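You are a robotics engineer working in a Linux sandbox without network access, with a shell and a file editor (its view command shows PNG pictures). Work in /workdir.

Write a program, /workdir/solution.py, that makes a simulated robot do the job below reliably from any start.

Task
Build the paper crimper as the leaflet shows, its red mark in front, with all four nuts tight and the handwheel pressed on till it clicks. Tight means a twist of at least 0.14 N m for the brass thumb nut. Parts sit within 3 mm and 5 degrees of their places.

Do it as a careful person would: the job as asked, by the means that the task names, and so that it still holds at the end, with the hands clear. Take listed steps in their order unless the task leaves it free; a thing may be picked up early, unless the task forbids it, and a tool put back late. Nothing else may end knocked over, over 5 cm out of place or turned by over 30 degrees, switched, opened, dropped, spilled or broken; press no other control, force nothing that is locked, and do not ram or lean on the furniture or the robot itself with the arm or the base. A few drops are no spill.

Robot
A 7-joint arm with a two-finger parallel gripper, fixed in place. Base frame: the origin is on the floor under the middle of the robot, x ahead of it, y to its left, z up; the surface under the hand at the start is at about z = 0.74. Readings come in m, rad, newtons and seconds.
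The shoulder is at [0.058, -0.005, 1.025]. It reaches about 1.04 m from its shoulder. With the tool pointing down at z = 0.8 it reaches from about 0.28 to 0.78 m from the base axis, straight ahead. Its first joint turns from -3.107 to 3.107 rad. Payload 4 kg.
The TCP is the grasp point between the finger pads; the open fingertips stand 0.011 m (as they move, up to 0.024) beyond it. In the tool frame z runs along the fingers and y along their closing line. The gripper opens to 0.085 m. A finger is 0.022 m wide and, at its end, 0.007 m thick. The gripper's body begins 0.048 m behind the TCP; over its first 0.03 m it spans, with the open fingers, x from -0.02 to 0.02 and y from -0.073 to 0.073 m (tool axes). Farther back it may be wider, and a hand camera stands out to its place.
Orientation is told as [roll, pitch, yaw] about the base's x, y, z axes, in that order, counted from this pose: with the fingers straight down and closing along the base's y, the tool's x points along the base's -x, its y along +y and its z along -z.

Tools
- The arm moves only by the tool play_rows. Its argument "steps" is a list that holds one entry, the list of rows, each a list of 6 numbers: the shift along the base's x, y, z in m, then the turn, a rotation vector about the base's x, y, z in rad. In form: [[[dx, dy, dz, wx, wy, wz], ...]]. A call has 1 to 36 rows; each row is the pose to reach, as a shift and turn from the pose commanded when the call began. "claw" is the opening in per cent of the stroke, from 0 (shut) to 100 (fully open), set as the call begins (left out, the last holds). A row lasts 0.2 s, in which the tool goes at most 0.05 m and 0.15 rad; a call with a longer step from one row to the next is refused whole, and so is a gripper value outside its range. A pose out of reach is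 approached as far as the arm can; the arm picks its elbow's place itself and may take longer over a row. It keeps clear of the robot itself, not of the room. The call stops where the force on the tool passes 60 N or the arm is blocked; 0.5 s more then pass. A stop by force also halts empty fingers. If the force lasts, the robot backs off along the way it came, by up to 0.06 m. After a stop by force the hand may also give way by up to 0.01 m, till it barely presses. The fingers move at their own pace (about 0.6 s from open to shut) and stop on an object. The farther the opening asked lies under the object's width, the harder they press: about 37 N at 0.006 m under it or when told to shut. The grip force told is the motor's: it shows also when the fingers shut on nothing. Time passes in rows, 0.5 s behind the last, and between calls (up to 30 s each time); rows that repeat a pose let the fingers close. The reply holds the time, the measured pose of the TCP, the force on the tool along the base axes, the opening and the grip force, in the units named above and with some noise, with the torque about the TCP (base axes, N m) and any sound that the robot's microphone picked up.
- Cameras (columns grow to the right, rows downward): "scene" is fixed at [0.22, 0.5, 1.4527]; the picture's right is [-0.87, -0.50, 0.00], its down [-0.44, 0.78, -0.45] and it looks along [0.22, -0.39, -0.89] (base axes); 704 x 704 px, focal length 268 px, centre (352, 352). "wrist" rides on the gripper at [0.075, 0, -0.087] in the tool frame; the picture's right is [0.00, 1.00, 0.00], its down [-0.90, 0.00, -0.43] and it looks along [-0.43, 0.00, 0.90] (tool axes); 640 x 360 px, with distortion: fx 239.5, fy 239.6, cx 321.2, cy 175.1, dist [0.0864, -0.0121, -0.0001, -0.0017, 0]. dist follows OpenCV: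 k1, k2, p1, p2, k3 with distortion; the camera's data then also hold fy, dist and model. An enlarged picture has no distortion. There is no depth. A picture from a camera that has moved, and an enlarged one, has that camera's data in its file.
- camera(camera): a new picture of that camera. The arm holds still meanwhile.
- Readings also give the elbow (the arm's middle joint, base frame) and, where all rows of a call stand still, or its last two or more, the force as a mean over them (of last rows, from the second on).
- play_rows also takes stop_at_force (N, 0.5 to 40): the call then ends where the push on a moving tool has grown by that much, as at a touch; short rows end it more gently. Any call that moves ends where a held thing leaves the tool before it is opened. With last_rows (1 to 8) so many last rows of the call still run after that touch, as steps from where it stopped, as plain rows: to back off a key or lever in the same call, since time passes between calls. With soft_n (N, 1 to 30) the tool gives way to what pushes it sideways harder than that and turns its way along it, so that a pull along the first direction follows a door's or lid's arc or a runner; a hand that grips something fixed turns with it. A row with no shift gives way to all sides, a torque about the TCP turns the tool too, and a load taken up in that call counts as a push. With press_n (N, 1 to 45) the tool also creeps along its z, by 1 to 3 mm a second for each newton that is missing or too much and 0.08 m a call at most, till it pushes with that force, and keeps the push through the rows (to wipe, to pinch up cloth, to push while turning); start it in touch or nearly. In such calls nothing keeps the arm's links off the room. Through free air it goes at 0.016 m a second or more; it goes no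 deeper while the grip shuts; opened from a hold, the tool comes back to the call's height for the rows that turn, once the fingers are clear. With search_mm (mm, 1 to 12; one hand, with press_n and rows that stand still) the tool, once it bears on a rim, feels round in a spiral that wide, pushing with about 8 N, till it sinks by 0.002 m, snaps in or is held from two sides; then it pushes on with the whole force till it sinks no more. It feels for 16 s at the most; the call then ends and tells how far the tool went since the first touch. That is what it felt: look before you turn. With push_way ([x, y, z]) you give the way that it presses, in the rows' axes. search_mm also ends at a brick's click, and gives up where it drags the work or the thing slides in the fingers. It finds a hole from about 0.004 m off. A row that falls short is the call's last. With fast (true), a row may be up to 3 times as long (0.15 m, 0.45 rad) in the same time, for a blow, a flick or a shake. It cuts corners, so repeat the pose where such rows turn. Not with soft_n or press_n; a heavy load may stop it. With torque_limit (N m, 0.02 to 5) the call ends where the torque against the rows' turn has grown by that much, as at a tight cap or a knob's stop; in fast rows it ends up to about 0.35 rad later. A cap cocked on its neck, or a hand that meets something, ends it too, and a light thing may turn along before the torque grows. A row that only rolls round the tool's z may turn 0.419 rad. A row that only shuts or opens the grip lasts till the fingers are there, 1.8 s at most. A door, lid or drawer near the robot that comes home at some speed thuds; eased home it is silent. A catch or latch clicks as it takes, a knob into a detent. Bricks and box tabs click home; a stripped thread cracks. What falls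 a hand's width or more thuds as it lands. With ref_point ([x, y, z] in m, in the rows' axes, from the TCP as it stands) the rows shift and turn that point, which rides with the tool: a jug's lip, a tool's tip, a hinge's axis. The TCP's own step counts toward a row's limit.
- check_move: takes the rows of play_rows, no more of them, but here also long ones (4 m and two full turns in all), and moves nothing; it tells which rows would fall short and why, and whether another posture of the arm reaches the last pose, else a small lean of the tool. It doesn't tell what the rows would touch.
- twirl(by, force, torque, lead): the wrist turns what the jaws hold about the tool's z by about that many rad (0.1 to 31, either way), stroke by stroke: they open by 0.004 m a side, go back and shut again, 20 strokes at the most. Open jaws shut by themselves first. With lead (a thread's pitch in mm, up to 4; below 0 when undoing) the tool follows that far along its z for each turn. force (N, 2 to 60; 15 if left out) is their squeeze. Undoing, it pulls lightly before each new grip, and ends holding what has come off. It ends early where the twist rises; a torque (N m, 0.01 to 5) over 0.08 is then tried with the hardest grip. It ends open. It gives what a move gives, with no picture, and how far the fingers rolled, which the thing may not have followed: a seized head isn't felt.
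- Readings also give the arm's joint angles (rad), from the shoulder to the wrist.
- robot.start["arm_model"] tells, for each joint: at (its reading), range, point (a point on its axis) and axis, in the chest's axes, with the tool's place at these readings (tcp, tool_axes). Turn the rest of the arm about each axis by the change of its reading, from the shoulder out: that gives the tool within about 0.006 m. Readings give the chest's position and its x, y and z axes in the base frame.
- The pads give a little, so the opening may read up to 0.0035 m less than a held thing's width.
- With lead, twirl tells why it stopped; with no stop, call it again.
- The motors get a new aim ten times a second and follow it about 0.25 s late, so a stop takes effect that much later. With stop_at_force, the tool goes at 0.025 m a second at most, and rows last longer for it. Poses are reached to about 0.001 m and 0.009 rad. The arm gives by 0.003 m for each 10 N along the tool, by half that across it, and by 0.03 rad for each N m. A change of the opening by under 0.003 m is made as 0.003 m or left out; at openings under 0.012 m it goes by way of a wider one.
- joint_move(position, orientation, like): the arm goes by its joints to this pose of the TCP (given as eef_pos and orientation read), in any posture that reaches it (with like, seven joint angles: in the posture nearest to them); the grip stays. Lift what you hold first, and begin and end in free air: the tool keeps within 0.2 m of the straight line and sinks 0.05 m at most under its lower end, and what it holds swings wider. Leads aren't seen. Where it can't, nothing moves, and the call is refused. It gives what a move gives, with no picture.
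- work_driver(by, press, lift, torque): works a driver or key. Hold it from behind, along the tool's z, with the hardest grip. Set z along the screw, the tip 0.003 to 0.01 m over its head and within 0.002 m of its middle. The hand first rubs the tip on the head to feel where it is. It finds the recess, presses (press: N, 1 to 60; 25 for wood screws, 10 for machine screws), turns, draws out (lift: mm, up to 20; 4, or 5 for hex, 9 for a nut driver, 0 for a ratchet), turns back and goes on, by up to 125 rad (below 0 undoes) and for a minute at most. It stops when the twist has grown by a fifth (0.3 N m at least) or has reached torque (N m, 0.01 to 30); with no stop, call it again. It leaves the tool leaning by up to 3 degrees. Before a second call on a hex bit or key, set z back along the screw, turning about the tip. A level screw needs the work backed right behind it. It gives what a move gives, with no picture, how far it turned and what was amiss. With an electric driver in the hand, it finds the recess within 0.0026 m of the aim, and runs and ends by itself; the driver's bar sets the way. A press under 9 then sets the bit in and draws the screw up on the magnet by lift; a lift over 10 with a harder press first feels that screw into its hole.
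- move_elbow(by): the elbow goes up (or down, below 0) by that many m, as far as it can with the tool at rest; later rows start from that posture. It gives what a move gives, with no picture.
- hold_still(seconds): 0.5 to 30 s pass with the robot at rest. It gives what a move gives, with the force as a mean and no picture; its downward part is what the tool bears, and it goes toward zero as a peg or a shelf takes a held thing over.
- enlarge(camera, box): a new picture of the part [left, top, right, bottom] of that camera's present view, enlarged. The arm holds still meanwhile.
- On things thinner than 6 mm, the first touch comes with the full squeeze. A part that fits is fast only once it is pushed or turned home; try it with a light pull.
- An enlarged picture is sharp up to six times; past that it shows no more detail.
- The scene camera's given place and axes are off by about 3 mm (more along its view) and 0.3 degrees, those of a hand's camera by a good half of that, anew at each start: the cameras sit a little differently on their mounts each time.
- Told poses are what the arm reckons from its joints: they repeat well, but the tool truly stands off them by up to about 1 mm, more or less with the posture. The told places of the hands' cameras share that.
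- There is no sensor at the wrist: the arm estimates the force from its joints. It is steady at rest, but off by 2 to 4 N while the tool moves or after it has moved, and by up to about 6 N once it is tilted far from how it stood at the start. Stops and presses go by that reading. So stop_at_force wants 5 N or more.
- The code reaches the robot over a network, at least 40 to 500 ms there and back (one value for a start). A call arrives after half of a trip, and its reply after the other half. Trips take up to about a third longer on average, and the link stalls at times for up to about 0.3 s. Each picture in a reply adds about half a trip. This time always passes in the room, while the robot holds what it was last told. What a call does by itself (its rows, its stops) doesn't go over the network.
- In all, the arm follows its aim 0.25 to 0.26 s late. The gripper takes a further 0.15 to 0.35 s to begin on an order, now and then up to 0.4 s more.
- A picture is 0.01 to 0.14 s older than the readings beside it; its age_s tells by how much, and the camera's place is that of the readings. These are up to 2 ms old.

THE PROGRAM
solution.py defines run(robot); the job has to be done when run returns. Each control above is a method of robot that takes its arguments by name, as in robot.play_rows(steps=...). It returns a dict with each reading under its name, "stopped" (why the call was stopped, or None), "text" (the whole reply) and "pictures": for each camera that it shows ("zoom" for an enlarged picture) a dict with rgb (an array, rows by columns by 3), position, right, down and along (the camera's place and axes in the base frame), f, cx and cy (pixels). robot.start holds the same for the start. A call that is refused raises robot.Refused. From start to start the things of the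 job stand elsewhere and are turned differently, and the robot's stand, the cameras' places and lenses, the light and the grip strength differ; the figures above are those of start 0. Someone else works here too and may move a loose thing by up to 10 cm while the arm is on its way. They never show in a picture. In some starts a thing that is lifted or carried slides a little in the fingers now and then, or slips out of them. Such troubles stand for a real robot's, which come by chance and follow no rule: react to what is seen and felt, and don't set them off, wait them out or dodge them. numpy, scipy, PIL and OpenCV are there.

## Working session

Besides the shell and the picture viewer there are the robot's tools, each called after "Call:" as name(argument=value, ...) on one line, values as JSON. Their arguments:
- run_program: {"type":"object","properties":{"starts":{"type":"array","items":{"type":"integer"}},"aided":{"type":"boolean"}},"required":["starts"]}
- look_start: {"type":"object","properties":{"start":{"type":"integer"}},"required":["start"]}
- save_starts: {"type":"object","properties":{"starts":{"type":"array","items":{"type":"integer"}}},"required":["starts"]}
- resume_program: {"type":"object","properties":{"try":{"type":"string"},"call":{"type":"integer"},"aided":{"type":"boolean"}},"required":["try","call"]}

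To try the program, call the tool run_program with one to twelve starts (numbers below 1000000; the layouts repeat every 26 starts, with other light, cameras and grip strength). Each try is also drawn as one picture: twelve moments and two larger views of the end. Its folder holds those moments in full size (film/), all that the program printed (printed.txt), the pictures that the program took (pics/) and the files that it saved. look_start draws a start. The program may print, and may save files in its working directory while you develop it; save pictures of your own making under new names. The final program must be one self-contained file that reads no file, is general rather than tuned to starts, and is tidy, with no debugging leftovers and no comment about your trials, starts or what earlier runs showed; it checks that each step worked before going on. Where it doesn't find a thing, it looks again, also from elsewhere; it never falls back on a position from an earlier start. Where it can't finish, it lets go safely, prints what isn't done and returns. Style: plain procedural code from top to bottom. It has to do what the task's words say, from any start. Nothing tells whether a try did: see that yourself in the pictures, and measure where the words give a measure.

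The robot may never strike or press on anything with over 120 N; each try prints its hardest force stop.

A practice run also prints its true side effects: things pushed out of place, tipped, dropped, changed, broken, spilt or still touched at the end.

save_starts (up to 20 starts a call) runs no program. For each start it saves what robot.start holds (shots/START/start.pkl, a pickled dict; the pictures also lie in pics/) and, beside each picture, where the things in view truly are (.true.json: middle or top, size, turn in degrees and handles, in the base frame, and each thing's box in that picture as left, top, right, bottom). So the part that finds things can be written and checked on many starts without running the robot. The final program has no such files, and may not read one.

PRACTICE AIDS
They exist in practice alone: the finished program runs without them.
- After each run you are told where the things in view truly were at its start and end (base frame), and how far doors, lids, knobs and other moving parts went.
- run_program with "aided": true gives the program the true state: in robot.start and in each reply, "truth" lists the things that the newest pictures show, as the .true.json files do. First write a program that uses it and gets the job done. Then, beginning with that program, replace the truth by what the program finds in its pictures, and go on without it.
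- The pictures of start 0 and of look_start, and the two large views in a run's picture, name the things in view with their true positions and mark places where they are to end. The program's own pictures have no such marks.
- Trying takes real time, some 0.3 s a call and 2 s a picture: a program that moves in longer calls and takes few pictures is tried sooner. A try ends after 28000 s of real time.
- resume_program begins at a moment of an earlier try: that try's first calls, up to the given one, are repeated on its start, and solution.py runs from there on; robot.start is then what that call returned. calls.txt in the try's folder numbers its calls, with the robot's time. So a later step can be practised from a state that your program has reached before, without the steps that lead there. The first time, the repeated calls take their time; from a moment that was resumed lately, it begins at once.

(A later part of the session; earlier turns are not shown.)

```bash
cd /workdir && ls dev && cat dev/dv.py dev/ed.py dev/build.py dev/e12.py dev/t_cal.py && cat dev/t_plan.py && python3 dev/stat.py 020 | head -80
```

```text
blob.py
build.py
dv.py
e1.py
e10.py
e11.py
e12.py
e13.py
e2.py
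e3.py
e4.py
e5.py
e6.py
e7.py
e8.py
e9.py
ed.py
geo.py
lg.sh
lib0.py
m.sh
measure.py
measure2.py
measure3.py
mont.py
show.py
spy.py
stat.py
t_cal.py
t_plan.py
vis0.py
import sys,glob,pickle,json,time; sys.path.insert(0,'/workdir/dev')
from mont import mont
for _f in sorted(glob.glob('/workdir/src/*.py')): exec(compile(open(_f).read(),_f,'exec'))
import warnings; warnings.filterwarnings("ignore")
np.set_printoptions(precision=2,suppress=True,linewidth=170)
def canvas(view,gain=1.15): return np.clip(view['image'][:,:,::-1]*gain,0,255).astype(np.uint8).copy()
def draw(view,shape,pose,im=None,screens=(),label=None):
    if im is None: im=canvas(view)
    pts,n,gap,w=match_edges(view,shape,pose,0.35,screens)
    for u,ww in zip(project(view,pts)[0],w):
        cv2.circle(im,(int(u[0]*16),int(u[1]*16)),12,(0,255,0) if ww>0.3 else (0,0,255),-1,cv2.LINE_AA,4)
    if label: cv2.putText(im,label,tuple(int(x) for x in project(view,pose[:3,3])[0]),0,.4,(0,255,255),1)
    return im
def ps(P): return f"{P[:3,3].round(1)} rpy {Rotation.from_matrix(P[:3,:3]).as_euler('xyz',degrees=True).round(1)}"
def load(run):
    d=pickle.load(open(f'/workdir/runs/{run}/data.pkl','rb')); cell=d['cell']; views={}
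    for e in d['data']:
        fingers=[s for p in finger_poses(e['w']) for s in placed(FINGER,e['tool']@p)]
        views.setdefault(e['tag'],[]).append(dict(make_view(e['pic'],SAME,fingers),tool=e['tool'],w=e['w']))
    return cell,views
def truth(s):
    out=[]
    for f in glob.glob(f'/workdir/shots/{s}/pics/*.true.json'):
        for t in json.load(open(f))['things']:
            if not any(t['name']==o['name'] and t['centre']==o['centre'] for o in out): out.append(t)
    return out
def lv(run,n):
    d=pickle.load(open(glob.glob(f'/workdir/runs/{run}/v{n:03d}_*.pkl')[0],'rb')); d['view']['image']=d['view']['image'].astype(np.float32); return d
DEG=np.array((1,1,1,57.3,57.3,57.3))
def log(*a): pass
def show(*a): pass
def sub(f,a,b):
    f='/workdir/src/'+f; s=open(f).read(); assert s.count(a)==1,(f,a,s.count(a)); open(f,'w').write(s.replace(a,b))
def func(f,name,new):
    """replace a top-level function"""
    import re
    f='/workdir/src/'+f; s=open(f).read()
    m=re.search(r'^(@[^\n]*\n)?def '+name+r'\(.*?(?=\n\n\n|\Z)',s,re.S|re.M); assert m,name
    new=new.strip('\n')
    if new: s=s[:m.start()]+new+('\n' if m.end()==len(s) else '')+s[m.end():]
    else: s=s[:m.start()-2]+s[m.end()+1:]
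    open(f,'w').write(s)
import sys,glob
s=''.join(open(f).read() for f in sorted(glob.glob('/workdir/src/*.py')))
if len(sys.argv)==1: s=''.join(l for l in s.splitlines(True) if not l.rstrip().endswith('# DEV'))
for f in sys.argv[1:]: s+=open('/workdir/dev/'+f).read() if f.endswith('.py') else f+'\n'
compile(s,'solution.py','exec')
open('/workdir/solution.py','w').write(s); print(len(s.split('\n')),'lines')
def wiggle2(cell, step, seat, size=2.2, press=1.6, yaw=1.3):
    way = cell["base"][:3, :3] @ step["way"]
    left = left_to_go(cell, step, seat)
    poses = [shift(growth * size * spoke) @ tool_for(cell, step, seat @ turn(Z, yaw * np.sin(i * 1.45)), left - press * min(1, (i + 1) / 4))
             for i, (growth, spoke) in enumerate(zip(np.linspace(0.3, 1, 35), np.tile(spokes(way, 7), (5, 1))))]
    play(cell, [within_reach(cell, pose) for pose in poses + [tool_for(cell, step, seat, left - press)]])
def search(cell, step, seat):
    play(cell, [cell['tool']] * 2, press_n=10, search_mm=2.5, push_way=[0, 0, -1])
def run(robot):
    robot=Spy(robot)
    try:
        cell=restore(robot,BLOB)
        step=STEPS[1]
        plan=fetch(cell,step,[t for t in cell['loose'] if t['kind']==step['kind']])
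        seat=measure_seat(cell,step,inverse(cell['base'])@plan['goal']); line_up(cell,step,seat)
        bring(cell,step,seat,75,1.2,8)
        methods={'circle':lambda s:wiggle(cell,step,s),'yaw':lambda s:wiggle2(cell,step,s),'noyaw':lambda s:wiggle2(cell,step,s,yaw=0),'search':lambda s:search(cell,step,s)}
        rng=np.random.default_rng(1)
        for k in range(12):
            off=shift(0.8*spokes(Z,12)[k])@seat@turn(Z,rng.normal()*0.4)
            for name,m in methods.items():
                bring(cell,step,off,78,4,25)
                if bring(cell,step,off,67,1,8) and left_to_go(cell,step,seat)<69.5:
                    log('RES',k,name,'free'); continue
                a=left_to_go(cell,step,seat); t=robot.last['clock']; m(off); b=left_to_go(cell,step,seat); t=robot.last['clock']-t
                if b>69: bring(cell,step,off,66,1,8)
                log('RES',k,name,round(a,1),round(b,1),round(left_to_go(cell,step,seat),1),round(t),'OK' if left_to_go(cell,step,seat)<69.5 else 'STUCK')
        measure_grip(cell)
    except Exception:
        log(_tb.format_exc()); print(_tb.format_exc()[-300:])
exec(open('/workdir/dev/dv.py').read())
import re
def log(*a): print("   ",*[round(x,2) if isinstance(x,float) else x for x in a],end=" ")
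from PIL import Image
def pic(f):
    d=json.load(open(f[:-3]+'json')); d['rgb']=np.array(Image.open(f).convert('RGB')); return d
def replay(run):
    cell=pickle.load(open(f'/workdir/runs/{run}/cp_0.pkl','rb'))['cell']; old=dict(cell); cell['correction']=SAME
    fs=sorted(glob.glob(f'/workdir/runs/{run}/pics/*_zoom.png'))[:4]
    views=[]
    for f,w in zip(fs,(85,85,85,cell['width'])):
        p=pic(f); tool=camera_pose(p)@inverse(cell['mount'])
        views.append(dict(make_view(p,SAME,[s for q in finger_poses(w) for s in placed(FINGER,tool@q)]),tool=tool))
    find_mat(cell,pic(f'/workdir/runs/{run}/pics/001_scene.png'))
    return cell,views,old
if __name__=='__main__':
    ims=[]
    for run in sys.argv[1:]:
        cell,views,old=replay(run)
        ok=calibrate(cell,views[:3],views[3])
        print(run,ok,ps(cell['base']),step_between(SAME,cell['correction'])*DEG,'w',cell['width'])
        v=views[3]; im=canvas(v,2.0); v=dict(v,screens=[],camera=v['told']@cell['correction'])
        draw(v,pads_shape(cell['width']),v['tool'],im); print('     pads',match_edges(v,pads_shape(cell['width']),v['tool'],0.35)[3].mean())
        cv2.putText(im,run,(5,20),0,.6,(0,255,255),2); cv2.imwrite(f'/tmp/cal_{run}.png',im); ims.append(f'/tmp/cal_{run}.png')
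    import subprocess; subprocess.run(['python3','/workdir/dev/mont.py','/tmp/a.png','2','380']+ims[:4])
exec(open('/workdir/dev/dv.py').read())
def describe(cell,step,p,t0):
    a=p['thing']['pose']@p['grasp']; b=p['goal']@p['grasp']
    return f"{step['name']}: c{p['cost']:.0f} w{p['width']} gap{p['gap']}/{p['release']} tilt {angle_between(a[:3,2],-Z):.0f}+{angle_between(within_reach(cell,a)[:3,2],a[:3,2]):.0f}/{angle_between(b[:3,2],-Z):.0f} wind {stance(cell,a)[2]:.0f}/{stance(cell,b)[2]:.0f} tip {apply(inverse(cell['base'])@b,fingertip(p['width'])*Z)[2]:.0f} {'' if p['direct'] else 'SETDOWN up=%.0f'%p['goal'][2,2]} ({time.time()-t0:.0f}s)"
def go(cell,step,thing,out,verbose):
    for k in range(3):
        t0=time.time(); p=choose_plan(cell,step,thing)
        if p is None: out.append(f"{step['name']}: NONE ({time.time()-t0:.0f}s) {ps(thing['pose'])}"); return
        if verbose or k or p['cost']>13 or not p['direct'] or time.time()-t0>6: out.append(describe(cell,step,p,t0))
        if p['direct']: cell['loose']=[t for t in cell['loose'] if t is not thing]; return
        thing['pose']=unspun(step['kind'],resting(step['kind'],levelled(step['kind'],p['goal']),cell['mat'][2,3]))
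if __name__=='__main__':
  for s in sys.argv[1:]:
    out=[]
    if ':' in s:
        run,n=s.split(':'); d=lv(run,int(n)); cell=d['cell']; kind,pose=d['items'][0]
        cell['built']=STEPS[:len(cell['built'])]
        thing=min(cell['loose'],key=lambda t:np.linalg.norm(t['pose']-pose)); thing['pose']=pose
        go(cell,STEPS[len(cell['built'])],thing,out,True)
    else:
        cell=pickle.load(open(f'/tmp/cell{s}.pkl','rb'))
        cell['holders']=[so for t in cell['loose'] for so in holders_of(t)]
        for t in cell['loose']:
            if t['kind'] in('thumb nut','guide peg') and abs(t['pose'][2,2])>.9: t['pose']=resting(t['kind'],shift(t['pose'][:3,3]),floor_under(cell,t['pose'][:3,3]))
        for step in STEPS:
            go(cell,step,[t for t in cell['loose'] if t['kind']==step['kind']][0],out,False)
            cell['built'].append(step)
    print('START',s,'\n   '.join(['']+out),flush=True)
anchor handwheel      n= 18 med 0.44 max 0.56 low 0.15(23:083) 0.17(24:153) 0.31(24:138) 0.36(24:149)
anchor peg            n= 17 med 0.67 max 0.87 low 0.44(19:105) 0.49(24:208) 0.50(24:201) 0.61(23:099)
base   block          n= 47 med 0.64 max 0.79 low 0.26(18:044) 0.32(24:063) 0.42(18:008) 0.45(25:038)
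base   cap            n= 43 med 0.49 max 0.72 low 0.13(25:091) 0.14(25:063) 0.15(25:097) 0.16(25:074)
base   feed table     n= 25 med 0.78 max 0.83 low 0.56(20:025) 0.61(13:025) 0.62(25:019) 0.69(24:032)
base   gold roller    n= 13 med 0.59 max 0.71 low 0.20(25:048) 0.36(19:049) 0.44(25:051) 0.57(15:048)
base   handwheel      n= 18 med 0.64 max 0.78 low 0.47(24:152) 0.47(24:156) 0.49(24:148) 0.49(24:176)
base   nut            n= 39 med 0.61 max 0.76 low 0.16(24:108) 0.20(24:093) 0.25(24:111) 0.27(24:114)
base   peg            n= 17 med 0.37 max 0.75 low 0.16(24:200) 0.18(24:207) 0.22(19:104) 0.31(4:100)
base   silver roller  n= 12 med 0.72 max 0.79 low 0.32(25:013) 0.46(18:013) 0.57(24:013) 0.63(4:013)
check  block          n= 71 med 0.78 max 0.91 low 0.07(18:141) 0.08(24:058) 0.10(18:078) 0.11(18:095)
check  cap            n= 58 med 0.00 max 0.88 low 0.00(13:055) 0.00(13:056) 0.00(13:057) 0.00(13:065)
check  feed table     n= 36 med 0.88 max 0.94 low 0.00(15:021) 0.00(15:022) 0.00(15:023) 0.00(19:022)
check  gold roller    n= 11 med 0.67 max 0.79 low 0.57(4:053) 0.63(20:044) 0.65(15:051) 0.65(25:054)
check  handwheel      n= 26 med 0.28 max 0.64 low 0.00(24:132) 0.00(24:133) 0.00(24:134) 0.00(24:143)
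check  nut            n= 81 med 0.79 max 0.90 low 0.00(15:067) 0.00(15:068) 0.00(21:064) 0.00(21:065)
check  peg            n= 35 med 0.00 max 0.88 low 0.00(20:097) 0.00(20:098) 0.00(20:099) 0.00(20:103)
check  silver roller  n= 12 med 0.69 max 0.83 low 0.54(21:016) 0.58(13:016) 0.62(20:016) 0.66(19:016)
grip   block          n= 52 med 0.73 max 0.86 low 0.32(24:053) 0.35(18:045) 0.51(24:050) 0.57(15:044)
grip   cap            n= 49 med 0.61 max 0.75 low -0.06(13:111) -0.05(13:071) -0.04(13:081) -0.04(13:091)
grip   feed table     n= 48 med 0.78 max 0.85 low 0.62(13:026) 0.62(24:033) 0.64(4:020) 0.65(18:020)
grip   gold roller    n= 24 med 0.72 max 0.83 low 0.52(4:051) 0.55(19:051) 0.57(19:050) 0.58(24:069)
grip   handwheel      n= 38 med 0.48 max 0.57 low 0.17(24:139) 0.29(24:128) 0.31(24:140) 0.32(24:150)
grip   nut            n= 36 med 0.71 max 0.79 low 0.47(24:115) 0.55(24:103) 0.56(4:079) 0.57(24:097)
grip   peg            n= 35 med 0.65 max 0.80 low 0.40(24:202) 0.44(24:209) 0.50(4:102) 0.55(21:110)
grip   silver roller  n= 24 med 0.72 max 0.79 low 0.51(20:014) 0.61(15:014) 0.62(4:014) 0.63(24:014)
left   block          n= 71 med 0.25 max 85.37 low -1.04(18) -0.65(18) -0.53(25) -0.43(13)
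left   cap            n= 31 med -0.39 max 8.00 low -3.29(20) -1.16(22) -1.09(21) -1.06(17)
left   feed table     n= 25 med 0.00 max 10.59 low -0.42(13) -0.27(21) -0.25(25) -0.20(21)
left   gold roller    n= 19 med 0.53 max 19.54 low -1.03(23) -0.70(20) -0.50(22) -0.47(21)
left   handwheel      n= 19 med -1.84 max 11.74 low -4.46(24) -4.34(24) -4.18(24) -3.97(24)
left   nut            n= 41 med 6.27 max 15.85 low 5.37(20) 5.40(21) 5.48(15) 5.58(t4)
left   peg            n= 17 med 0.13 max 1.57 low -1.09(19) -0.83(17) -0.33(24) -0.32(23)
left   silver roller  n= 14 med -0.39 max 18.80 low -1.30(23) -1.27(22) -0.98(t4) -0.76(13)
look   block          n=197 med 0.85 max 0.95 low 0.47(21:035) 0.50(18:090) 0.62(17:002) 0.64(13:002)
look   cap            n= 70 med 0.81 max 0.95 low 0.62(20:045) 0.63(21:046) 0.67(22:046) 0.68(20:046)
look   feed table     n= 56 med 0.85 max 0.96 low 0.02(24:018) 0.56(25:024) 0.61(25:031) 0.69(18:024)
look   gold roller    n= 22 med 0.59 max 0.67 low 0.50(13:040) 0.50(21:040) 0.55(20:039) 0.56(19:048)
look   handwheel      n= 28 med 0.55 max 0.76 low 0.40(19:096) 0.41(24:136) 0.41(24:187) 0.42(15:095)
look   nut            n= 78 med 0.81 max 0.91 low 0.00(21:061) 0.61(15:077) 0.66(15:083) 0.70(24:085)
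look   peg            n= 47 med 0.87 max 0.94 low 0.08(20:106) 0.10(20:118) 0.10(20:130) 0.11(20:100)
look   silver roller  n= 24 med 0.51 max 0.63 low 0.35(13:012) 0.40(24:012) 0.41(25:012) 0.43(20:012)
refind block          n= 16 med 0.35 max 0.41 low 0.31(24:056) 0.31(24:057) 0.32(18:122) 0.32(18:123)
refind cap            n= 62 med 0.36 max 0.49 low 0.30(25:095) 0.30(25:096) 0.31(25:155) 0.31(25:156)
refind feed table     n=  8 med 0.46 max 0.58 low 0.42(24:019) 0.42(24:020) 0.43(25:025) 0.43(25:026)
refind gold roller    n=  2 med 0.41 max 0.41 low 0.41(25:049) 0.41(25:050)
refind handwheel      n=  8 med 0.30 max 0.31 low 0.28(24:141) 0.28(24:142) 0.29(24:161) 0.29(24:162)
refind nut            n= 12 med 0.33 max 0.45 low 0.29(24:112) 0.29(24:113) 0.31(24:094) 0.31(24:095)
refind peg            n= 12 med 0.32 max 0.33 low 0.29(20:101) 0.29(20:102) 0.30(20:119) 0.30(20:120)
020_start13 rear feed table v026 grip 0.62 [ 0.19  0.05  4.4   0.03 -0.28  0.12]
020_start13 upper right block v037 grip 0.67 [ 0.56 -0.    3.77 -0.05  0.08  0.04]
020_start13 left cap left 5.689 #1
020_start13 left cap left -0.70 #2
020_start13 right cap plan 26 
020_start13 right cap v071 grip -0.05 [  6.09   0.01   3.53  -0.02 -10.74   0.03]
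020_start13 right cap plan 27 
020_start13 right cap plan 28 
020_start15 upper right block v044 grip 0.57 [-2.19  0.03  3.46 -0.05  0.11  0.02]
020_start15 left cap left 7.548 #1
020_start15 left cap left -0.63 #2
020_start15 right cap left 7.582 #1
020_start15 right cap left -0.59 #2
020_start15 rear left nut v079 grip 0.71 [ 0.4   0.02 -2.35  0.01 -0.89  0.  ]
020_start17 upper left block left 40.20 #1
020_start17 upper left block left 0.200 #2
020_start17 upper right block left 40.01 #1
020_start17 upper right block left 0.416 #2
020_start17 gold roller v042 grip 0.74 [ 1.99 -0.03  0.3  -0.   -1.5   0.19]
020_start17 left cap left 7.035 #1
020_start17 left cap left -1.06 #2
020_start18 lower left block left 85.37 #1
020_start18 lower left block left 71.61 #2
020_start18 lower left block left -0.65 #3
020_start18 silver roller v015 grip 0.69 [ 0.41  0.19 -1.22 -0.01 -3.54 -0.07]
020_start18 rear feed table v027 grip 0.73 [-0.04  0.1   1.83  0.04 -0.11  0.1 ]
020_start18 upper left block plan 5 setdown
020_start18 upper left block plan 22 setdown
020_start18 upper left block left 53.36 #1
020_start18 upper left block left 39.06 #2
020_start18 upper left block left -1.04 #3
```

```bash
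cd /workdir && ls runs | tail -30 && cat dev/spy.py dev/show.py && for s in 17 19 21 22 23 24 4 15; do echo == $s; awk '/===== handwheel/,/===== left peg/' runs/020_start$s/printed.txt | grep -E "left |grip|TROUBLE|heard" | cut -c1-170 | head -30; done
```

```text
014_start2
014_start3
014_start4
014_start5
015_start4
016_start4
017_start4
018_start10
018_start11
018_start13
018_start14
018_start15
018_start16
018_start4
018_start5
018_start7
018_start8
019_start14
020_start13
020_start15
020_start17
020_start18
020_start19
020_start20
020_start21
020_start22
020_start23
020_start24
020_start25
020_start4


# ================= development only =================
import builtins as _b, pickle as _pk, time as _t, traceback as _tb
_log = open("log.txt", "w")
_T0 = _t.time()
def log(*a):
    _b.print(f"[{_t.time()-_T0:6.0f}]", *a, file=_log, flush=True)
def print(*a):
    log("PRINT", *a); _b.print(*a)
import warnings; warnings.filterwarnings("ignore")
np.set_printoptions(precision=2, suppress=True, linewidth=200)
def ps(P): return f"{P[:3,3].round(2)} rpy {Rotation.from_matrix(P[:3,:3]).as_euler('xyz',degrees=True).round(1)}"
_STD = ('clock','eef_pos','orientation','ft_force','moment','gripper_width','grasp_force','joint angles','elbow','chest position','chest axes',"joints allow a turn about the tool's z of")
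class Spy:
    def __init__(self, robot):
        self._r = robot; self.start = robot.start; self.Refused = robot.Refused; self.n = 0
    def __getattr__(self, name):
        def call(**kw):
            self.n += 1
            short = {k: (f"{len(v[0])} rows to {(np.array(v[0][-1])*[1000,1000,1000,57.3,57.3,57.3]).round(1)}" if k == 'steps' else v) for k, v in kw.items()}
            try:
                r = getattr(self._r, name)(**kw)
            except self.Refused as e:
                log(f"#{self.n}", name, short, "REFUSED", e); raise
            if 'eef_pos' in r:
                extra = [l for l in r['text'].split('\n') if l.split(':')[0] not in _STD]
                log(f"#{self.n}", name, short, f"-> t={r['clock']} p={(1000*np.array(r['eef_pos'])).round(1)} o={np.degrees(r['orientation']).round(1)} F={r['ft_force']} M={r['moment']} w={1000*r['gripper_width']:.1f} g={r['grasp_force']} q={r['joint angles']}", r['stopped'] or '', extra or '')
            else:
                log(f"#{self.n}", name, short, [(k, p['rgb'].shape, p['f']) for k, p in r.get('pictures', {}).items()])
            self.last = r
            return r
        return call
import os as _os
_shown = [0]
def show(view, tag, items, screens=(), text=""):
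    _shown[0] += 1
    im = np.clip(view['image'][:, :, ::-1] * 1.15, 0, 255).astype(np.uint8).copy()
    for kind, pose in items:
        pts, n, gap, w = match_edges(view, SHAPES[kind] if isinstance(kind, str) else kind, pose, 0.35, screens)
        for u, ww in zip(project(view, pts)[0], w):
            cv2.circle(im, (int(u[0] * 16), int(u[1] * 16)), 14, (0, 255, 0) if ww > 0.3 else (0, 0, 255), -1, cv2.LINE_AA, 4)
    cv2.putText(im, f"{_shown[0]} {tag} {text[:5]}", (4, 18), 0, .6, (0, 255, 255), 2)
    cv2.imwrite(f"v{_shown[0]:03d}_{tag}.jpg", im, [cv2.IMWRITE_JPEG_QUALITY, 85])
    v = dict(view); v['image'] = view['image'].astype(np.float16)
    if KEEP: _pk.dump(dict(view=v, items=items, screens=screens, cell={k: x for k, x in CELL[0].items() if k != 'robot'}), open(f"v{_shown[0]:03d}_{tag}.pkl", 'wb'))
    log(f"v{_shown[0]:03d}", tag, [(k if isinstance(k, str) else 'shape', ps(p)) for k, p in items], text)
KEEP = True
CELL = [None]
def checkpoint(cell, name):
    log("CHECKPOINT", name, "call", cell['robot'].n)
    _pk.dump(dict(n=cell['robot'].n, cell={k: v for k, v in cell.items() if k != 'robot'}), open(f"cp_{name}.pkl", 'wb'))
def restore(robot, blob):
    import base64, zlib
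    d = _pk.loads(zlib.decompress(base64.b64decode(blob))); cell = d['cell']; cell['robot'] = robot; robot.n = d['n']
    cell['built'] = [next(s for s in STEPS if s['name'] == b['name']) for b in cell['built']]
    CELL[0] = cell
    return cell
== 17
== 19
== 21
== 22
== 23
== 24
== 4
== 15
```

```bash
cd /workdir && for s in 17 19 21 22 23 4 15; do echo == $s; awk '/===== handwheel/,/===== left peg/' runs/020_start$s/log.txt | grep -E "\] left |_grip|v[0-9]+ (grip|anchor|check)|TROUBLE|heard" | sed -E 's/\[\(.*\)\] //; s/play_rows.*(t=[0-9.]+).*(\[.heard[^]]*\]).*/\1 \2/' | cut -c1-150 | head -14; done
```

```text
== 17
[  3239] v084 anchor 0.56 change [-0.37  0.48 -0.   -0.   -0.    0.01]
[  3242] v085 grip 0.50 #6 change [-0.41  0.05 -0.54  0.    1.27  0.03]
[  3247] v086 grip 0.50 #7 change [-0.01  0.02 -0.5   0.   -0.9   0.04]
[  3263] #442 t=1572.4 ['heard: snap']
[  3263] left -1.4855565776037736 [-1.49  0.29 -0.33] [-3.8  6.3 -2.9]
[  3269] v087 check 0.45 left -0.5 off [ 0.11 -0.58  0.5  -1.72 -0.5  -0.24] [ 0.45  0.06 -0.   -0.01 -0.02]
== 19
[  3366] v098 anchor 0.55 change [-0.23 -0.09 -0.    0.    0.   -0.04]
[  3370] v099 grip 0.52 #0 change [ 0.06  0.02 -0.1   0.    0.38  0.04]
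[  3376] v100 grip 0.56 #0 change [ 0.03  0.02 -0.08  0.   -0.09  0.  ]
[  3383] left 11.742669123996137 [11.74 -0.63  0.2 ] [ 3.  -0.8 -1.4]
[  3418] #529 t=1751.8 ['heard: snap', "stopped in row 12: the force on the tool changed by as much as was asked; the commanded pose now lies on the r
[  3418] left -1.1994586164964858 [-1.2   0.08 -0.2 ] [ 3.6  0.1 -1.9]
[  3423] v101 check 0.49 left -0.4 off [-0.53  0.03  0.5   1.24  0.97  0.09] [0.49 0.09 0.02 0.02 0.03]
== 21
[  3103] v094 anchor 0.48 change [-0.21 -0.29 -0.   -0.   -0.    0.08]
[  3106] v095 grip 0.47 #0 change [ 1.29  0.1  -0.05  0.    0.28  0.13]
[  3111] v096 grip 0.55 #0 change [ 0.2   0.01 -0.15  0.    0.07  0.06]
[  3128] #483 t=1588.9 ['heard: snap', "stopped in row 13: the force on the tool changed by as much as was asked; the commanded pose now lies on the r
[  3128] left -1.1905436354558816 [-1.19 -0.28 -0.36] [-2.7 -0.1 -1.9]
[  3132] v097 check 0.34 left -0.4 off [-0.24 -0.96 -0.58 -0.56 -0.36 -0.78] [ 0.34  0.03 -0.03 -0.05 -0.04]
[  3136] v098 check 0.58 left 0.4 off [-0.93 -0.43 -0.04 -0.07  0.09  0.37] [ 0.58  0.05 -0.06 -0.09 -0.09]
== 22
[  2958] v083 anchor 0.45 change [-0.01  0.07  0.   -0.   -0.    0.03]
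[  2961] v084 grip 0.50 #0 change [-0.2   0.04 -0.06 -0.    1.29 -0.05]
[  2967] v085 grip 0.51 #0 change [ 0.06  0.02 -0.01 -0.    0.2  -0.02]
[  2983] #434 t=1493.3 ['heard: snap', "stopped in row 12: the force on the tool changed by as much as was asked; the commanded pose now lies on the r
[  2983] left -1.557033452009108 [-1.56  0.39 -0.23] [ 0.8 -2.2 -0.9]
[  2989] v086 check 0.42 left -0.5 off [-0.31  0.36 -0.02  0.03 -0.45  0.05] [ 0.42  0.11  0.04 -0.01  0.06]
[  2992] v087 check 0.64 left -0.1 off [-0.08  0.06  1.07  0.04  0.05  0.17] [ 0.64  0.07 -0.03 -0.06 -0.06]
== 23
[  3044] v083 anchor 0.15 change [ 0.18  0.11 -0.    0.    0.    0.06]
[  3047] v084 grip 0.47 #7 change [-0.76  0.04  0.83 -0.    1.81 -0.01]
[  3051] v085 grip 0.55 #0 change [ 0.04  0.01  0.03 -0.    0.11 -0.02]
[  3066] #442 t=1515.0 ['heard: snap']
[  3066] left -0.5642355020393524 [-0.56  0.52  0.08] [ 3.3 -5.6 -2.4]
[  3072] v086 check 0.40 left -0.0 off [ 0.47  0.49 -0.97 -0.02  0.58  0.11] [0.4  0.16 0.11 0.01 0.  ]
[  3074] v087 check 0.40 left -0.0 off [ 0.47  0.49 -0.97 -0.02  0.58  0.11] [ 0.38  0.17 -0.05 -0.06 -0.07]
[  3078] v088 check 0.43 left 0.3 off [ 0.07 -0.35 -0.18  0.38  0.44 -0.08] [ 0.43  0.19 -0.   -0.05 -0.06]
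== 4
[  3530] v091 anchor 0.37 change [ 0.51 -0.07 -0.    0.    0.    0.09]
[  3534] v092 grip 0.47 #5 change [-0.07  0.08 -0.52  0.    0.97  0.02]
[  3540] v093 grip 0.51 #7 change [-0.06  0.01 -0.42  0.   -0.89 -0.02]
[  3559] #500 t=1658.8 ['heard: snap']
[  3559] left -2.032346704845935 [-2.03 -0.26 -0.61] [ 1.5 -6.3 -0.7]
[  3566] v094 check 0.47 left -0.3 off [ 0.17  0.64 -0.03  1.    1.14 -0.89] [ 0.47  0.07  0.02  0.01 -0.02]
== 15
[  3178] v099 anchor 0.47 change [-0.    0.03  0.   -0.   -0.    0.02]
[  3182] v100 grip 0.47 #5 change [-0.41  0.06 -0.37  0.    0.8   0.08]
[  3187] v101 grip 0.48 #0 change [ 0.03  0.02 -0.02  0.    0.01  0.05]
[  3201] #507 t=1679.6 ['heard: snap']
[  3201] left -1.2308902203657794 [-1.23 -0.19 -0.36] [ 6.  -1.3 -0.7]
[  3207] v102 check 0.52 left 0.0 off [-0.04 -0.1   0.58  0.47  0.36 -0.01] [ 0.52  0.16  0.01  0.01 -0.01]
```

```bash
cd /workdir && for s in 24; do echo == $s; awk '/===== handwheel/,/===== left peg/' runs/020_start$s/log.txt | grep -E "\] left |_grip|v[0-9]+ (grip|anchor|check)|TROUBLE|heard" | sed -E 's/\[\(.*\)\] //; s/play_rows.*(t=[0-9.]+).*(\[.heard[^]]*\]).*/\1 \2/' | cut -c1-130 | head -70; done
```

```text
== 24
[  3792] v127 anchor 0.48 change [-0.3  -0.45 -0.    0.    0.   -0.13]
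[  3795] v128 grip 0.29 #6 change [-0.99  0.29  0.33  0.    2.16  0.04]
[  3795] PRINT TROUBLE 14 the handwheel sits askew in the fingers
[  3806] v129 grip 0.43 #1 change [-0.07  0.25 -0.23  0.   -0.44  0.03]
[  3851] v132 check 0.00 left -0.1 off [ 0.06  0.16 -0.11 -0.01 -0.   -0.29] [ 0.  -0.1 -0.1 -0.1 -0.1]
[  3856] v133 check 0.00 left -0.1 off [ 0.06  0.16 -0.11 -0.01 -0.   -0.29] [ 0.  -0.1 -0.1 -0.1 -0.1]
[  3860] v134 check 0.00 left -0.1 off [ 0.06  0.16 -0.11 -0.01 -0.   -0.29] [ 0.  -0.1 -0.1 -0.1 -0.1]
[  3921] v138 anchor 0.31 change [ 0.36  0.46  0.   -0.   -0.    0.17]
[  3924] v139 grip 0.17 #5 change [-2.55  0.28  1.42 -0.01  1.86 -0.2 ]
[  3924] PRINT TROUBLE 14 the handwheel sits askew in the fingers
[  3943] v140 grip 0.31 #0 change [0.25 0.16 0.07 0.   0.7  0.02]
[  3987] v143 check 0.00 left -0.2 off [-0.06  0.17 -0.16 -0.07 -0.07 -0.1 ] [ 0.  -0.1 -0.1 -0.1 -0.1]
[  3992] v144 check 0.00 left -0.2 off [-0.06  0.17 -0.16 -0.07 -0.07 -0.1 ] [ 0.  -0.1 -0.1 -0.1 -0.1]
[  3996] v145 check 0.00 left -0.2 off [-0.06  0.17 -0.16 -0.07 -0.07 -0.1 ] [ 0.  -0.1 -0.1 -0.1 -0.1]
[  4059] v149 anchor 0.36 change [-0.31 -0.31  0.   -0.   -0.   -0.13]
[  4063] v150 grip 0.32 #0 change [-0.39  0.14 -0.08  0.   -0.12 -0.05]
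[  4070] v151 grip 0.35 #4 change [-1.74  0.21  1.57  0.    1.63  0.12]
[  4094] left -3.968286966536411 [-3.97  0.3  -0.2 ] [ 2.2 -1.8 -2.7]
[  4106] v153 anchor 0.17 change [-0.53 -0.09  0.   -0.   -0.   -0.12]
[  4109] v154 grip 0.45 #0 change [0.06 0.08 0.01 0.   0.16 0.  ]
[  4115] v155 grip 0.44 #0 change [ 0.09  0.05 -0.04 -0.    0.14 -0.06]
[  4125] left 9.394685280724502 [ 9.39 -0.12 -0.33] [ 4.9 -4.5 -1.5]
[  4159] left -3.7372412816303893 [-3.74 -0.06 -0.32] [ 1.3 -2.9 -3.1]
[  4168] v157 anchor 0.39 change [-0.19 -0.17  0.   -0.   -0.   -0.09]
[  4171] v158 grip 0.48 #1 change [ 0.49  0.14 -0.66 -0.    0.08 -0.05]
[  4176] v159 grip 0.51 #0 change [ 0.05  0.06 -0.03  0.    0.06  0.01]
[  4193] #746 t=2294.5 ['heard: snap']
[  4193] left -4.3361072814178385 [-4.34 -0.35 -0.66] [ 1.5 -1.8 -2.4]
[  4199] #747 t=2296.7 ['heard: pop']
[  4199] PRINT TROUBLE 14 the handwheel did not go on
[  4213] v160 grip 0.50 #6 change [-0.09  0.01 -0.07 -0.    1.9  -0.02]
[  4259] v163 check 0.00 left 0.0 off [ 0.1   0.08  0.06  0.06  0.05 -0.04] [ 0.  -0.1 -0.1 -0.1 -0.1]
[  4263] v164 check 0.00 left 0.0 off [ 0.1   0.08  0.06  0.06  0.05 -0.04] [ 0.  -0.1 -0.1 -0.1 -0.1]
[  4267] v165 check 0.00 left 0.0 off [ 0.1   0.08  0.06  0.06  0.05 -0.04] [ 0.  -0.1 -0.1 -0.1 -0.1]
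[  4333] v169 anchor 0.44 change [-0.31 -0.08  0.   -0.   -0.   -0.09]
[  4337] v170 grip 0.37 #6 change [-1.81  0.27  1.06  0.    1.26  0.12]
[  4345] v171 grip 0.52 #0 change [-0.1   0.12 -0.03  0.   -0.19  0.01]
[  4366] #800 t=2413.5 ['heard: snap']
[  4366] left -4.184250079475717 [-4.18 -0.32 -0.26] [ 1.7 -2.7 -2.5]
[  4372] #801 t=2415.7 ['heard: pop']
[  4378] v173 anchor 0.44 change [-0.2  -0.37  0.   -0.   -0.   -0.13]
[  4382] v174 grip 0.46 #7 change [ 0.51  0.17 -0.49  0.    2.21  0.05]
[  4388] v175 grip 0.54 #0 change [ 0.05  0.07 -0.04  0.    0.06  0.04]
[  4404] #813 t=2433.5 ['heard: snap']
[  4404] left -3.8272123398339204 [-3.83  0.15 -0.68] [-0.2 -0.7 -2.4]
[  4409] #814 t=2435.7 ['heard: pop']
[  4414] v177 anchor 0.39 change [ 0.12 -0.47 -0.   -0.   -0.   -0.09]
[  4417] v178 grip 0.53 #1 change [-0.23  0.02 -0.23  0.01  1.08  0.11]
[  4424] v179 grip 0.57 #0 change [-0.01  0.03  0.    0.    0.05  0.02]
[  4439] #826 t=2452.6 ['heard: snap']
[  4439] left -4.4623952404429446 [-4.46 -0.17 -0.65] [ 0.7 -2.6 -1.2]
[  4445] #827 t=2454.8 ['heard: pop']
[  4445] PRINT TROUBLE 14 the handwheel did not go on
[  4461] v180 grip 0.57 #7 change [-0.46 -0.02 -0.06  0.02  2.    0.15]
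[  4503] v183 check 0.00 left -0.1 off [ 0.1   0.18 -0.05 -0.13 -0.13 -0.38] [ 0.  -0.1 -0.1 -0.1 -0.1]
[  4507] v184 check 0.00 left -0.1 off [ 0.1   0.18 -0.05 -0.13 -0.13 -0.38] [ 0.  -0.1 -0.1 -0.1 -0.1]
[  4511] v185 check 0.00 left -0.1 off [ 0.1   0.18 -0.05 -0.13 -0.13 -0.38] [ 0.  -0.1 -0.1 -0.1 -0.1]
[  4584] v189 anchor 0.38 change [-0.2  -0.43 -0.    0.    0.   -0.1 ]
[  4588] v190 grip 0.36 #7 change [-0.86  0.27  0.46  0.    1.76  0.08]
[  4593] v191 grip 0.45 #6 change [ 0.14  0.16 -0.31  0.   -0.22  0.03]
[  4604] left 10.083732915989174 [10.08 -0.11  0.59] [ 5.1 -8.2  0.7]
[  4628] #881 t=2588.1 ['heard: snap']
[  4628] left -3.86842789669123 [-3.87 -0.19 -0.91] [ 1.5 -3.6 -3.1]
[  4632] #882 t=2590.1 ['heard: pop']
[  4637] v193 anchor 0.48 change [-0.32 -0.57 -0.    0.    0.   -0.17]
[  4640] v194 grip 0.48 #7 change [ 0.16  0.16 -0.25  0.01  1.95  0.1 ]
[  4646] v195 grip 0.55 #0 change [ 0.05  0.06 -0.04  0.    0.13  0.06]
[  4662] #894 t=2607.1 ['heard: snap']
[  4662] left -3.2712746394215912 [-3.27  0.06 -0.94] [ 3.5 -2.6 -2.5]
[  4668] v196 check 0.21 left -0.4 off [-0.57  0.02  0.24  0.11  0.22 -0.19] [ 0.21  0.03 -0.01 -0.02  0.  ]
```

```bash
cd /workdir && awk '/===== right cap/,0' runs/020_start13/log.txt | grep -E "v[0-9]+ |plan|TROUBLE" | cut -c1-210 | head -24
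```

```text
[   840] v051 look [('bearing cap', '[603.51 414.27 751.09] rpy [-0.   0.  41.6]')] 0.88 moved [-0.15 -0.13  0.  ]
[   844] plan {'width': 70, 'cost': np.float64(11.314261430462404), 'gap': 14, 'release': 8, 'direct': True}
[   856] v052 look [('bearing cap', '[603.23 415.02 751.88] rpy [-0.1  0.1 41.7]')] 0.80 moved [-0.28  0.74  0.79]
[   872] PRINT TROUBLE 9 the bearing cap slipped out of the fingers
[   881] v053 refind [('base', '[486.85 466.02 761.82] rpy [  0.   0. -45.]')] 0.46 change [-0.31  0.05 -0.05  0.    0.    0.  ]
[   881] v054 refind [('base', '[486.85 466.02 761.82] rpy [  0.   0. -45.]')] 0.46 change [-0.31  0.05 -0.05  0.    0.    0.  ]
[   883] v055 check [('bearing cap', '[539.4  413.83 828.71] rpy [ 0.2 -0.1 44.8]')] 0.00 left -1.1 off [-0.53  0.82 -1.1   0.2   0.06 -0.26] [ 0.  -0.1 -0.1 -0.1 -0.1 -0.1 -0.1 -0.1]
[   888] v056 check [('bearing cap', '[539.4  413.83 828.71] rpy [ 0.2 -0.1 44.8]')] 0.00 left -1.1 off [-0.53  0.82 -1.1   0.2   0.06 -0.26] [ 0.   -0.1  -0.1  -0.1  -0.1  -0.1  -0.09 -0.09]
[   893] v057 check [('bearing cap', '[539.4  413.83 828.71] rpy [ 0.2 -0.1 44.8]')] 0.00 left -1.1 off [-0.53  0.82 -1.1   0.2   0.06 -0.26] [ 0.   -0.1  -0.1  -0.1  -0.1  -0.1  -0.09 -0.09]
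[   940] v058 look [('bearing cap', '[607.98 412.58 755.09] rpy [90.   0.  45.4]')] 0.90 moved [ 2.04 -2.01 -2.81]
[  1032] plan {'width': 70, 'cost': np.float64(26.191789609943317), 'gap': 14, 'release': 8, 'direct': True}
[  1061] v059 look [('bearing cap', '[608.24 412.69 755.09] rpy [90.   0.  45.3]')] 0.77 moved [ 0.26  0.11 -0.  ]
[  1083] v060 base [('base', '[486.58 465.7  761.56] rpy [  0.   0. -45.]')] 0.49 change [-0.27 -0.32 -0.26  0.    0.   -0.02]
[  1087] v061 grip [('bearing cap', '[539.93 412.71 895.21] rpy [  -0.2   -0.2 -134.9]')] -0.03 #0 change [-0.1   0.    0.12 -0.1  -0.12  0.16]
[  1087] PRINT TROUBLE 9 the bearing cap sits askew in the fingers
[  1104] v062 grip [('bearing cap', '[609.35 412.91 775.04] rpy [89.3 -1.1 45.7]')] -0.03 #0 change [-0.13  0.    0.12 -0.03 -0.12  0.04]
[  1123] v063 refind [('base', '[487.01 466.07 761.54] rpy [  0.    0.  -44.9]')] 0.45 change [ 0.43  0.37 -0.02  0.    0.    0.  ]
[  1123] v064 refind [('base', '[487.01 466.07 761.54] rpy [  0.    0.  -44.9]')] 0.45 change [ 0.43  0.37 -0.02  0.    0.    0.  ]
[  1124] v065 check [('bearing cap', '[539.59 414.09 828.5 ] rpy [-0.1 -0.1 44.8]')] 0.00 left -1.0 off [-0.53  0.99 -1.03 -0.02 -0.11 -0.26] [ 0.   -0.1  -0.1  -0.1  -0.1  -0.1  -0.1  -0.09]
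[  1129] v066 check [('bearing cap', '[539.59 414.09 828.5 ] rpy [-0.1 -0.1 44.8]')] 0.00 left -1.0 off [-0.53  0.99 -1.03 -0.02 -0.11 -0.26] [ 0.  -0.1 -0.1 -0.1 -0.1 -0.1 -0.1 -0.1]
[  1133] v067 check [('bearing cap', '[539.59 414.09 828.5 ] rpy [-0.1 -0.1 44.8]')] 0.00 left -1.0 off [-0.53  0.99 -1.03 -0.02 -0.11 -0.26] [ 0.   -0.1  -0.1  -0.1  -0.1  -0.1  -0.09 -0.09]
[  1170] v068 look [('bearing cap', '[607.5  412.34 755.09] rpy [90.   0.  45.6]')] 0.89 moved [-1.62  1.51 -0.9 ]
[  1260] plan {'width': 70, 'cost': np.float64(26.234836398351185), 'gap': 14, 'release': 8, 'direct': True}
[  1287] v069 look [('bearing cap', '[607.71 412.55 755.09] rpy [90.  -0.  45.5]')] 0.80 moved [ 0.21  0.21 -0.  ]
```

```bash
cd /workdir && grep -l REFUSED runs/020*/log.txt; grep -h -B3 -A4 REFUSED runs/020*/log.txt | cut -c1-420 | head -30; grep -c joint_move runs/020*/log.txt
```

```text
runs/020_start18/log.txt
[  1568] v104 look [('bearing block', '[211.43 534.16 753.09] rpy [91.3  0.   0.2]')] 0.95 moved [ 1.87 -3.51 -1.74]
[  1569] plan {'width': 70, 'cost': np.float64(22.420287734544193), 'gap': 14, 'release': 8, 'direct': False}
[  1572] #398 play_rows {'steps': '6 rows to [-22.5 -57.5 236.2  -0.   -0.    0. ]'} -> t=1137.0 p=[ 174.9  447.2 1120.2] o=[  -0.1   10.2 -111.5] F=[-0.2, -1.4, -0.8] M=[0.09, 0.07, -0.09] w=85.1 g=0.1 q=[0.564, 0.801, -1.808, 1.354, -2.169, -1.782, 2.234]  
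[  1573] #399 joint_move {'position': [0.17462339041822889, 0.4471092389101826, 1.12], 'like': [np.float64(1.1984534881822104), 0.4, 0, 1.3, 0, 1.4, 0], 'orientation': [4.440892098500626e-16, 4.440892098500626e-16, -1.9431391654075831]} REFUSED it found no way there; nothing moved
[  1573] PRINT TROUBLE 6 a move was refused: it found no way there; nothing moved
[  1573] CHECKPOINT 6t399 call 399
[  1574] #400 play_rows {'steps': '1 rows to [-0.1 -0.2 -0.2 -0.  -0.  -0. ]'} -> t=1138.0 p=[ 174.8  447.4 1119.9] o=[  -0.1   10.1 -111.5] F=[0.4, -1.6, 0.1] M=[0.07, 0.14, -0.1] w=85.1 g=0.2 q=[0.565, 0.803, -1.808, 1.353, -2.168, -1.784, 2.234]  
[  1585] #401 joint_move {'position': [0.17483253479139263, 0.44702749890629384, 1.12], 'like': [np.float64(1.1979856752392812), 0.4, 0, 1.3, 0, 1.4, 0], 'orientation': [0.0, 2.220446049250313e-16, -1.9436069783505117]} -> t=1152.8 p=[ 174.5  447.4 1119.8] o=[   0.1    0.3 -111.4] F=[-0.6, -0.7, 0.8] M=[0.08, 0.04, -0.04] w=85.1 g=0.1 q=[1.29, 0.356, -0.045, 1.183, 0.017, 1.597, -0.134]  
runs/020_start13/log.txt:0
runs/020_start15/log.txt:0
runs/020_start17/log.txt:1
runs/020_start18/log.txt:7
runs/020_start19/log.txt:0
runs/020_start20/log.txt:0
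runs/020_start21/log.txt:0
runs/020_start22/log.txt:0
runs/020_start23/log.txt:0
runs/020_start24/log.txt:0
runs/020_start25/log.txt:0
runs/020_start4/log.txt:0
```

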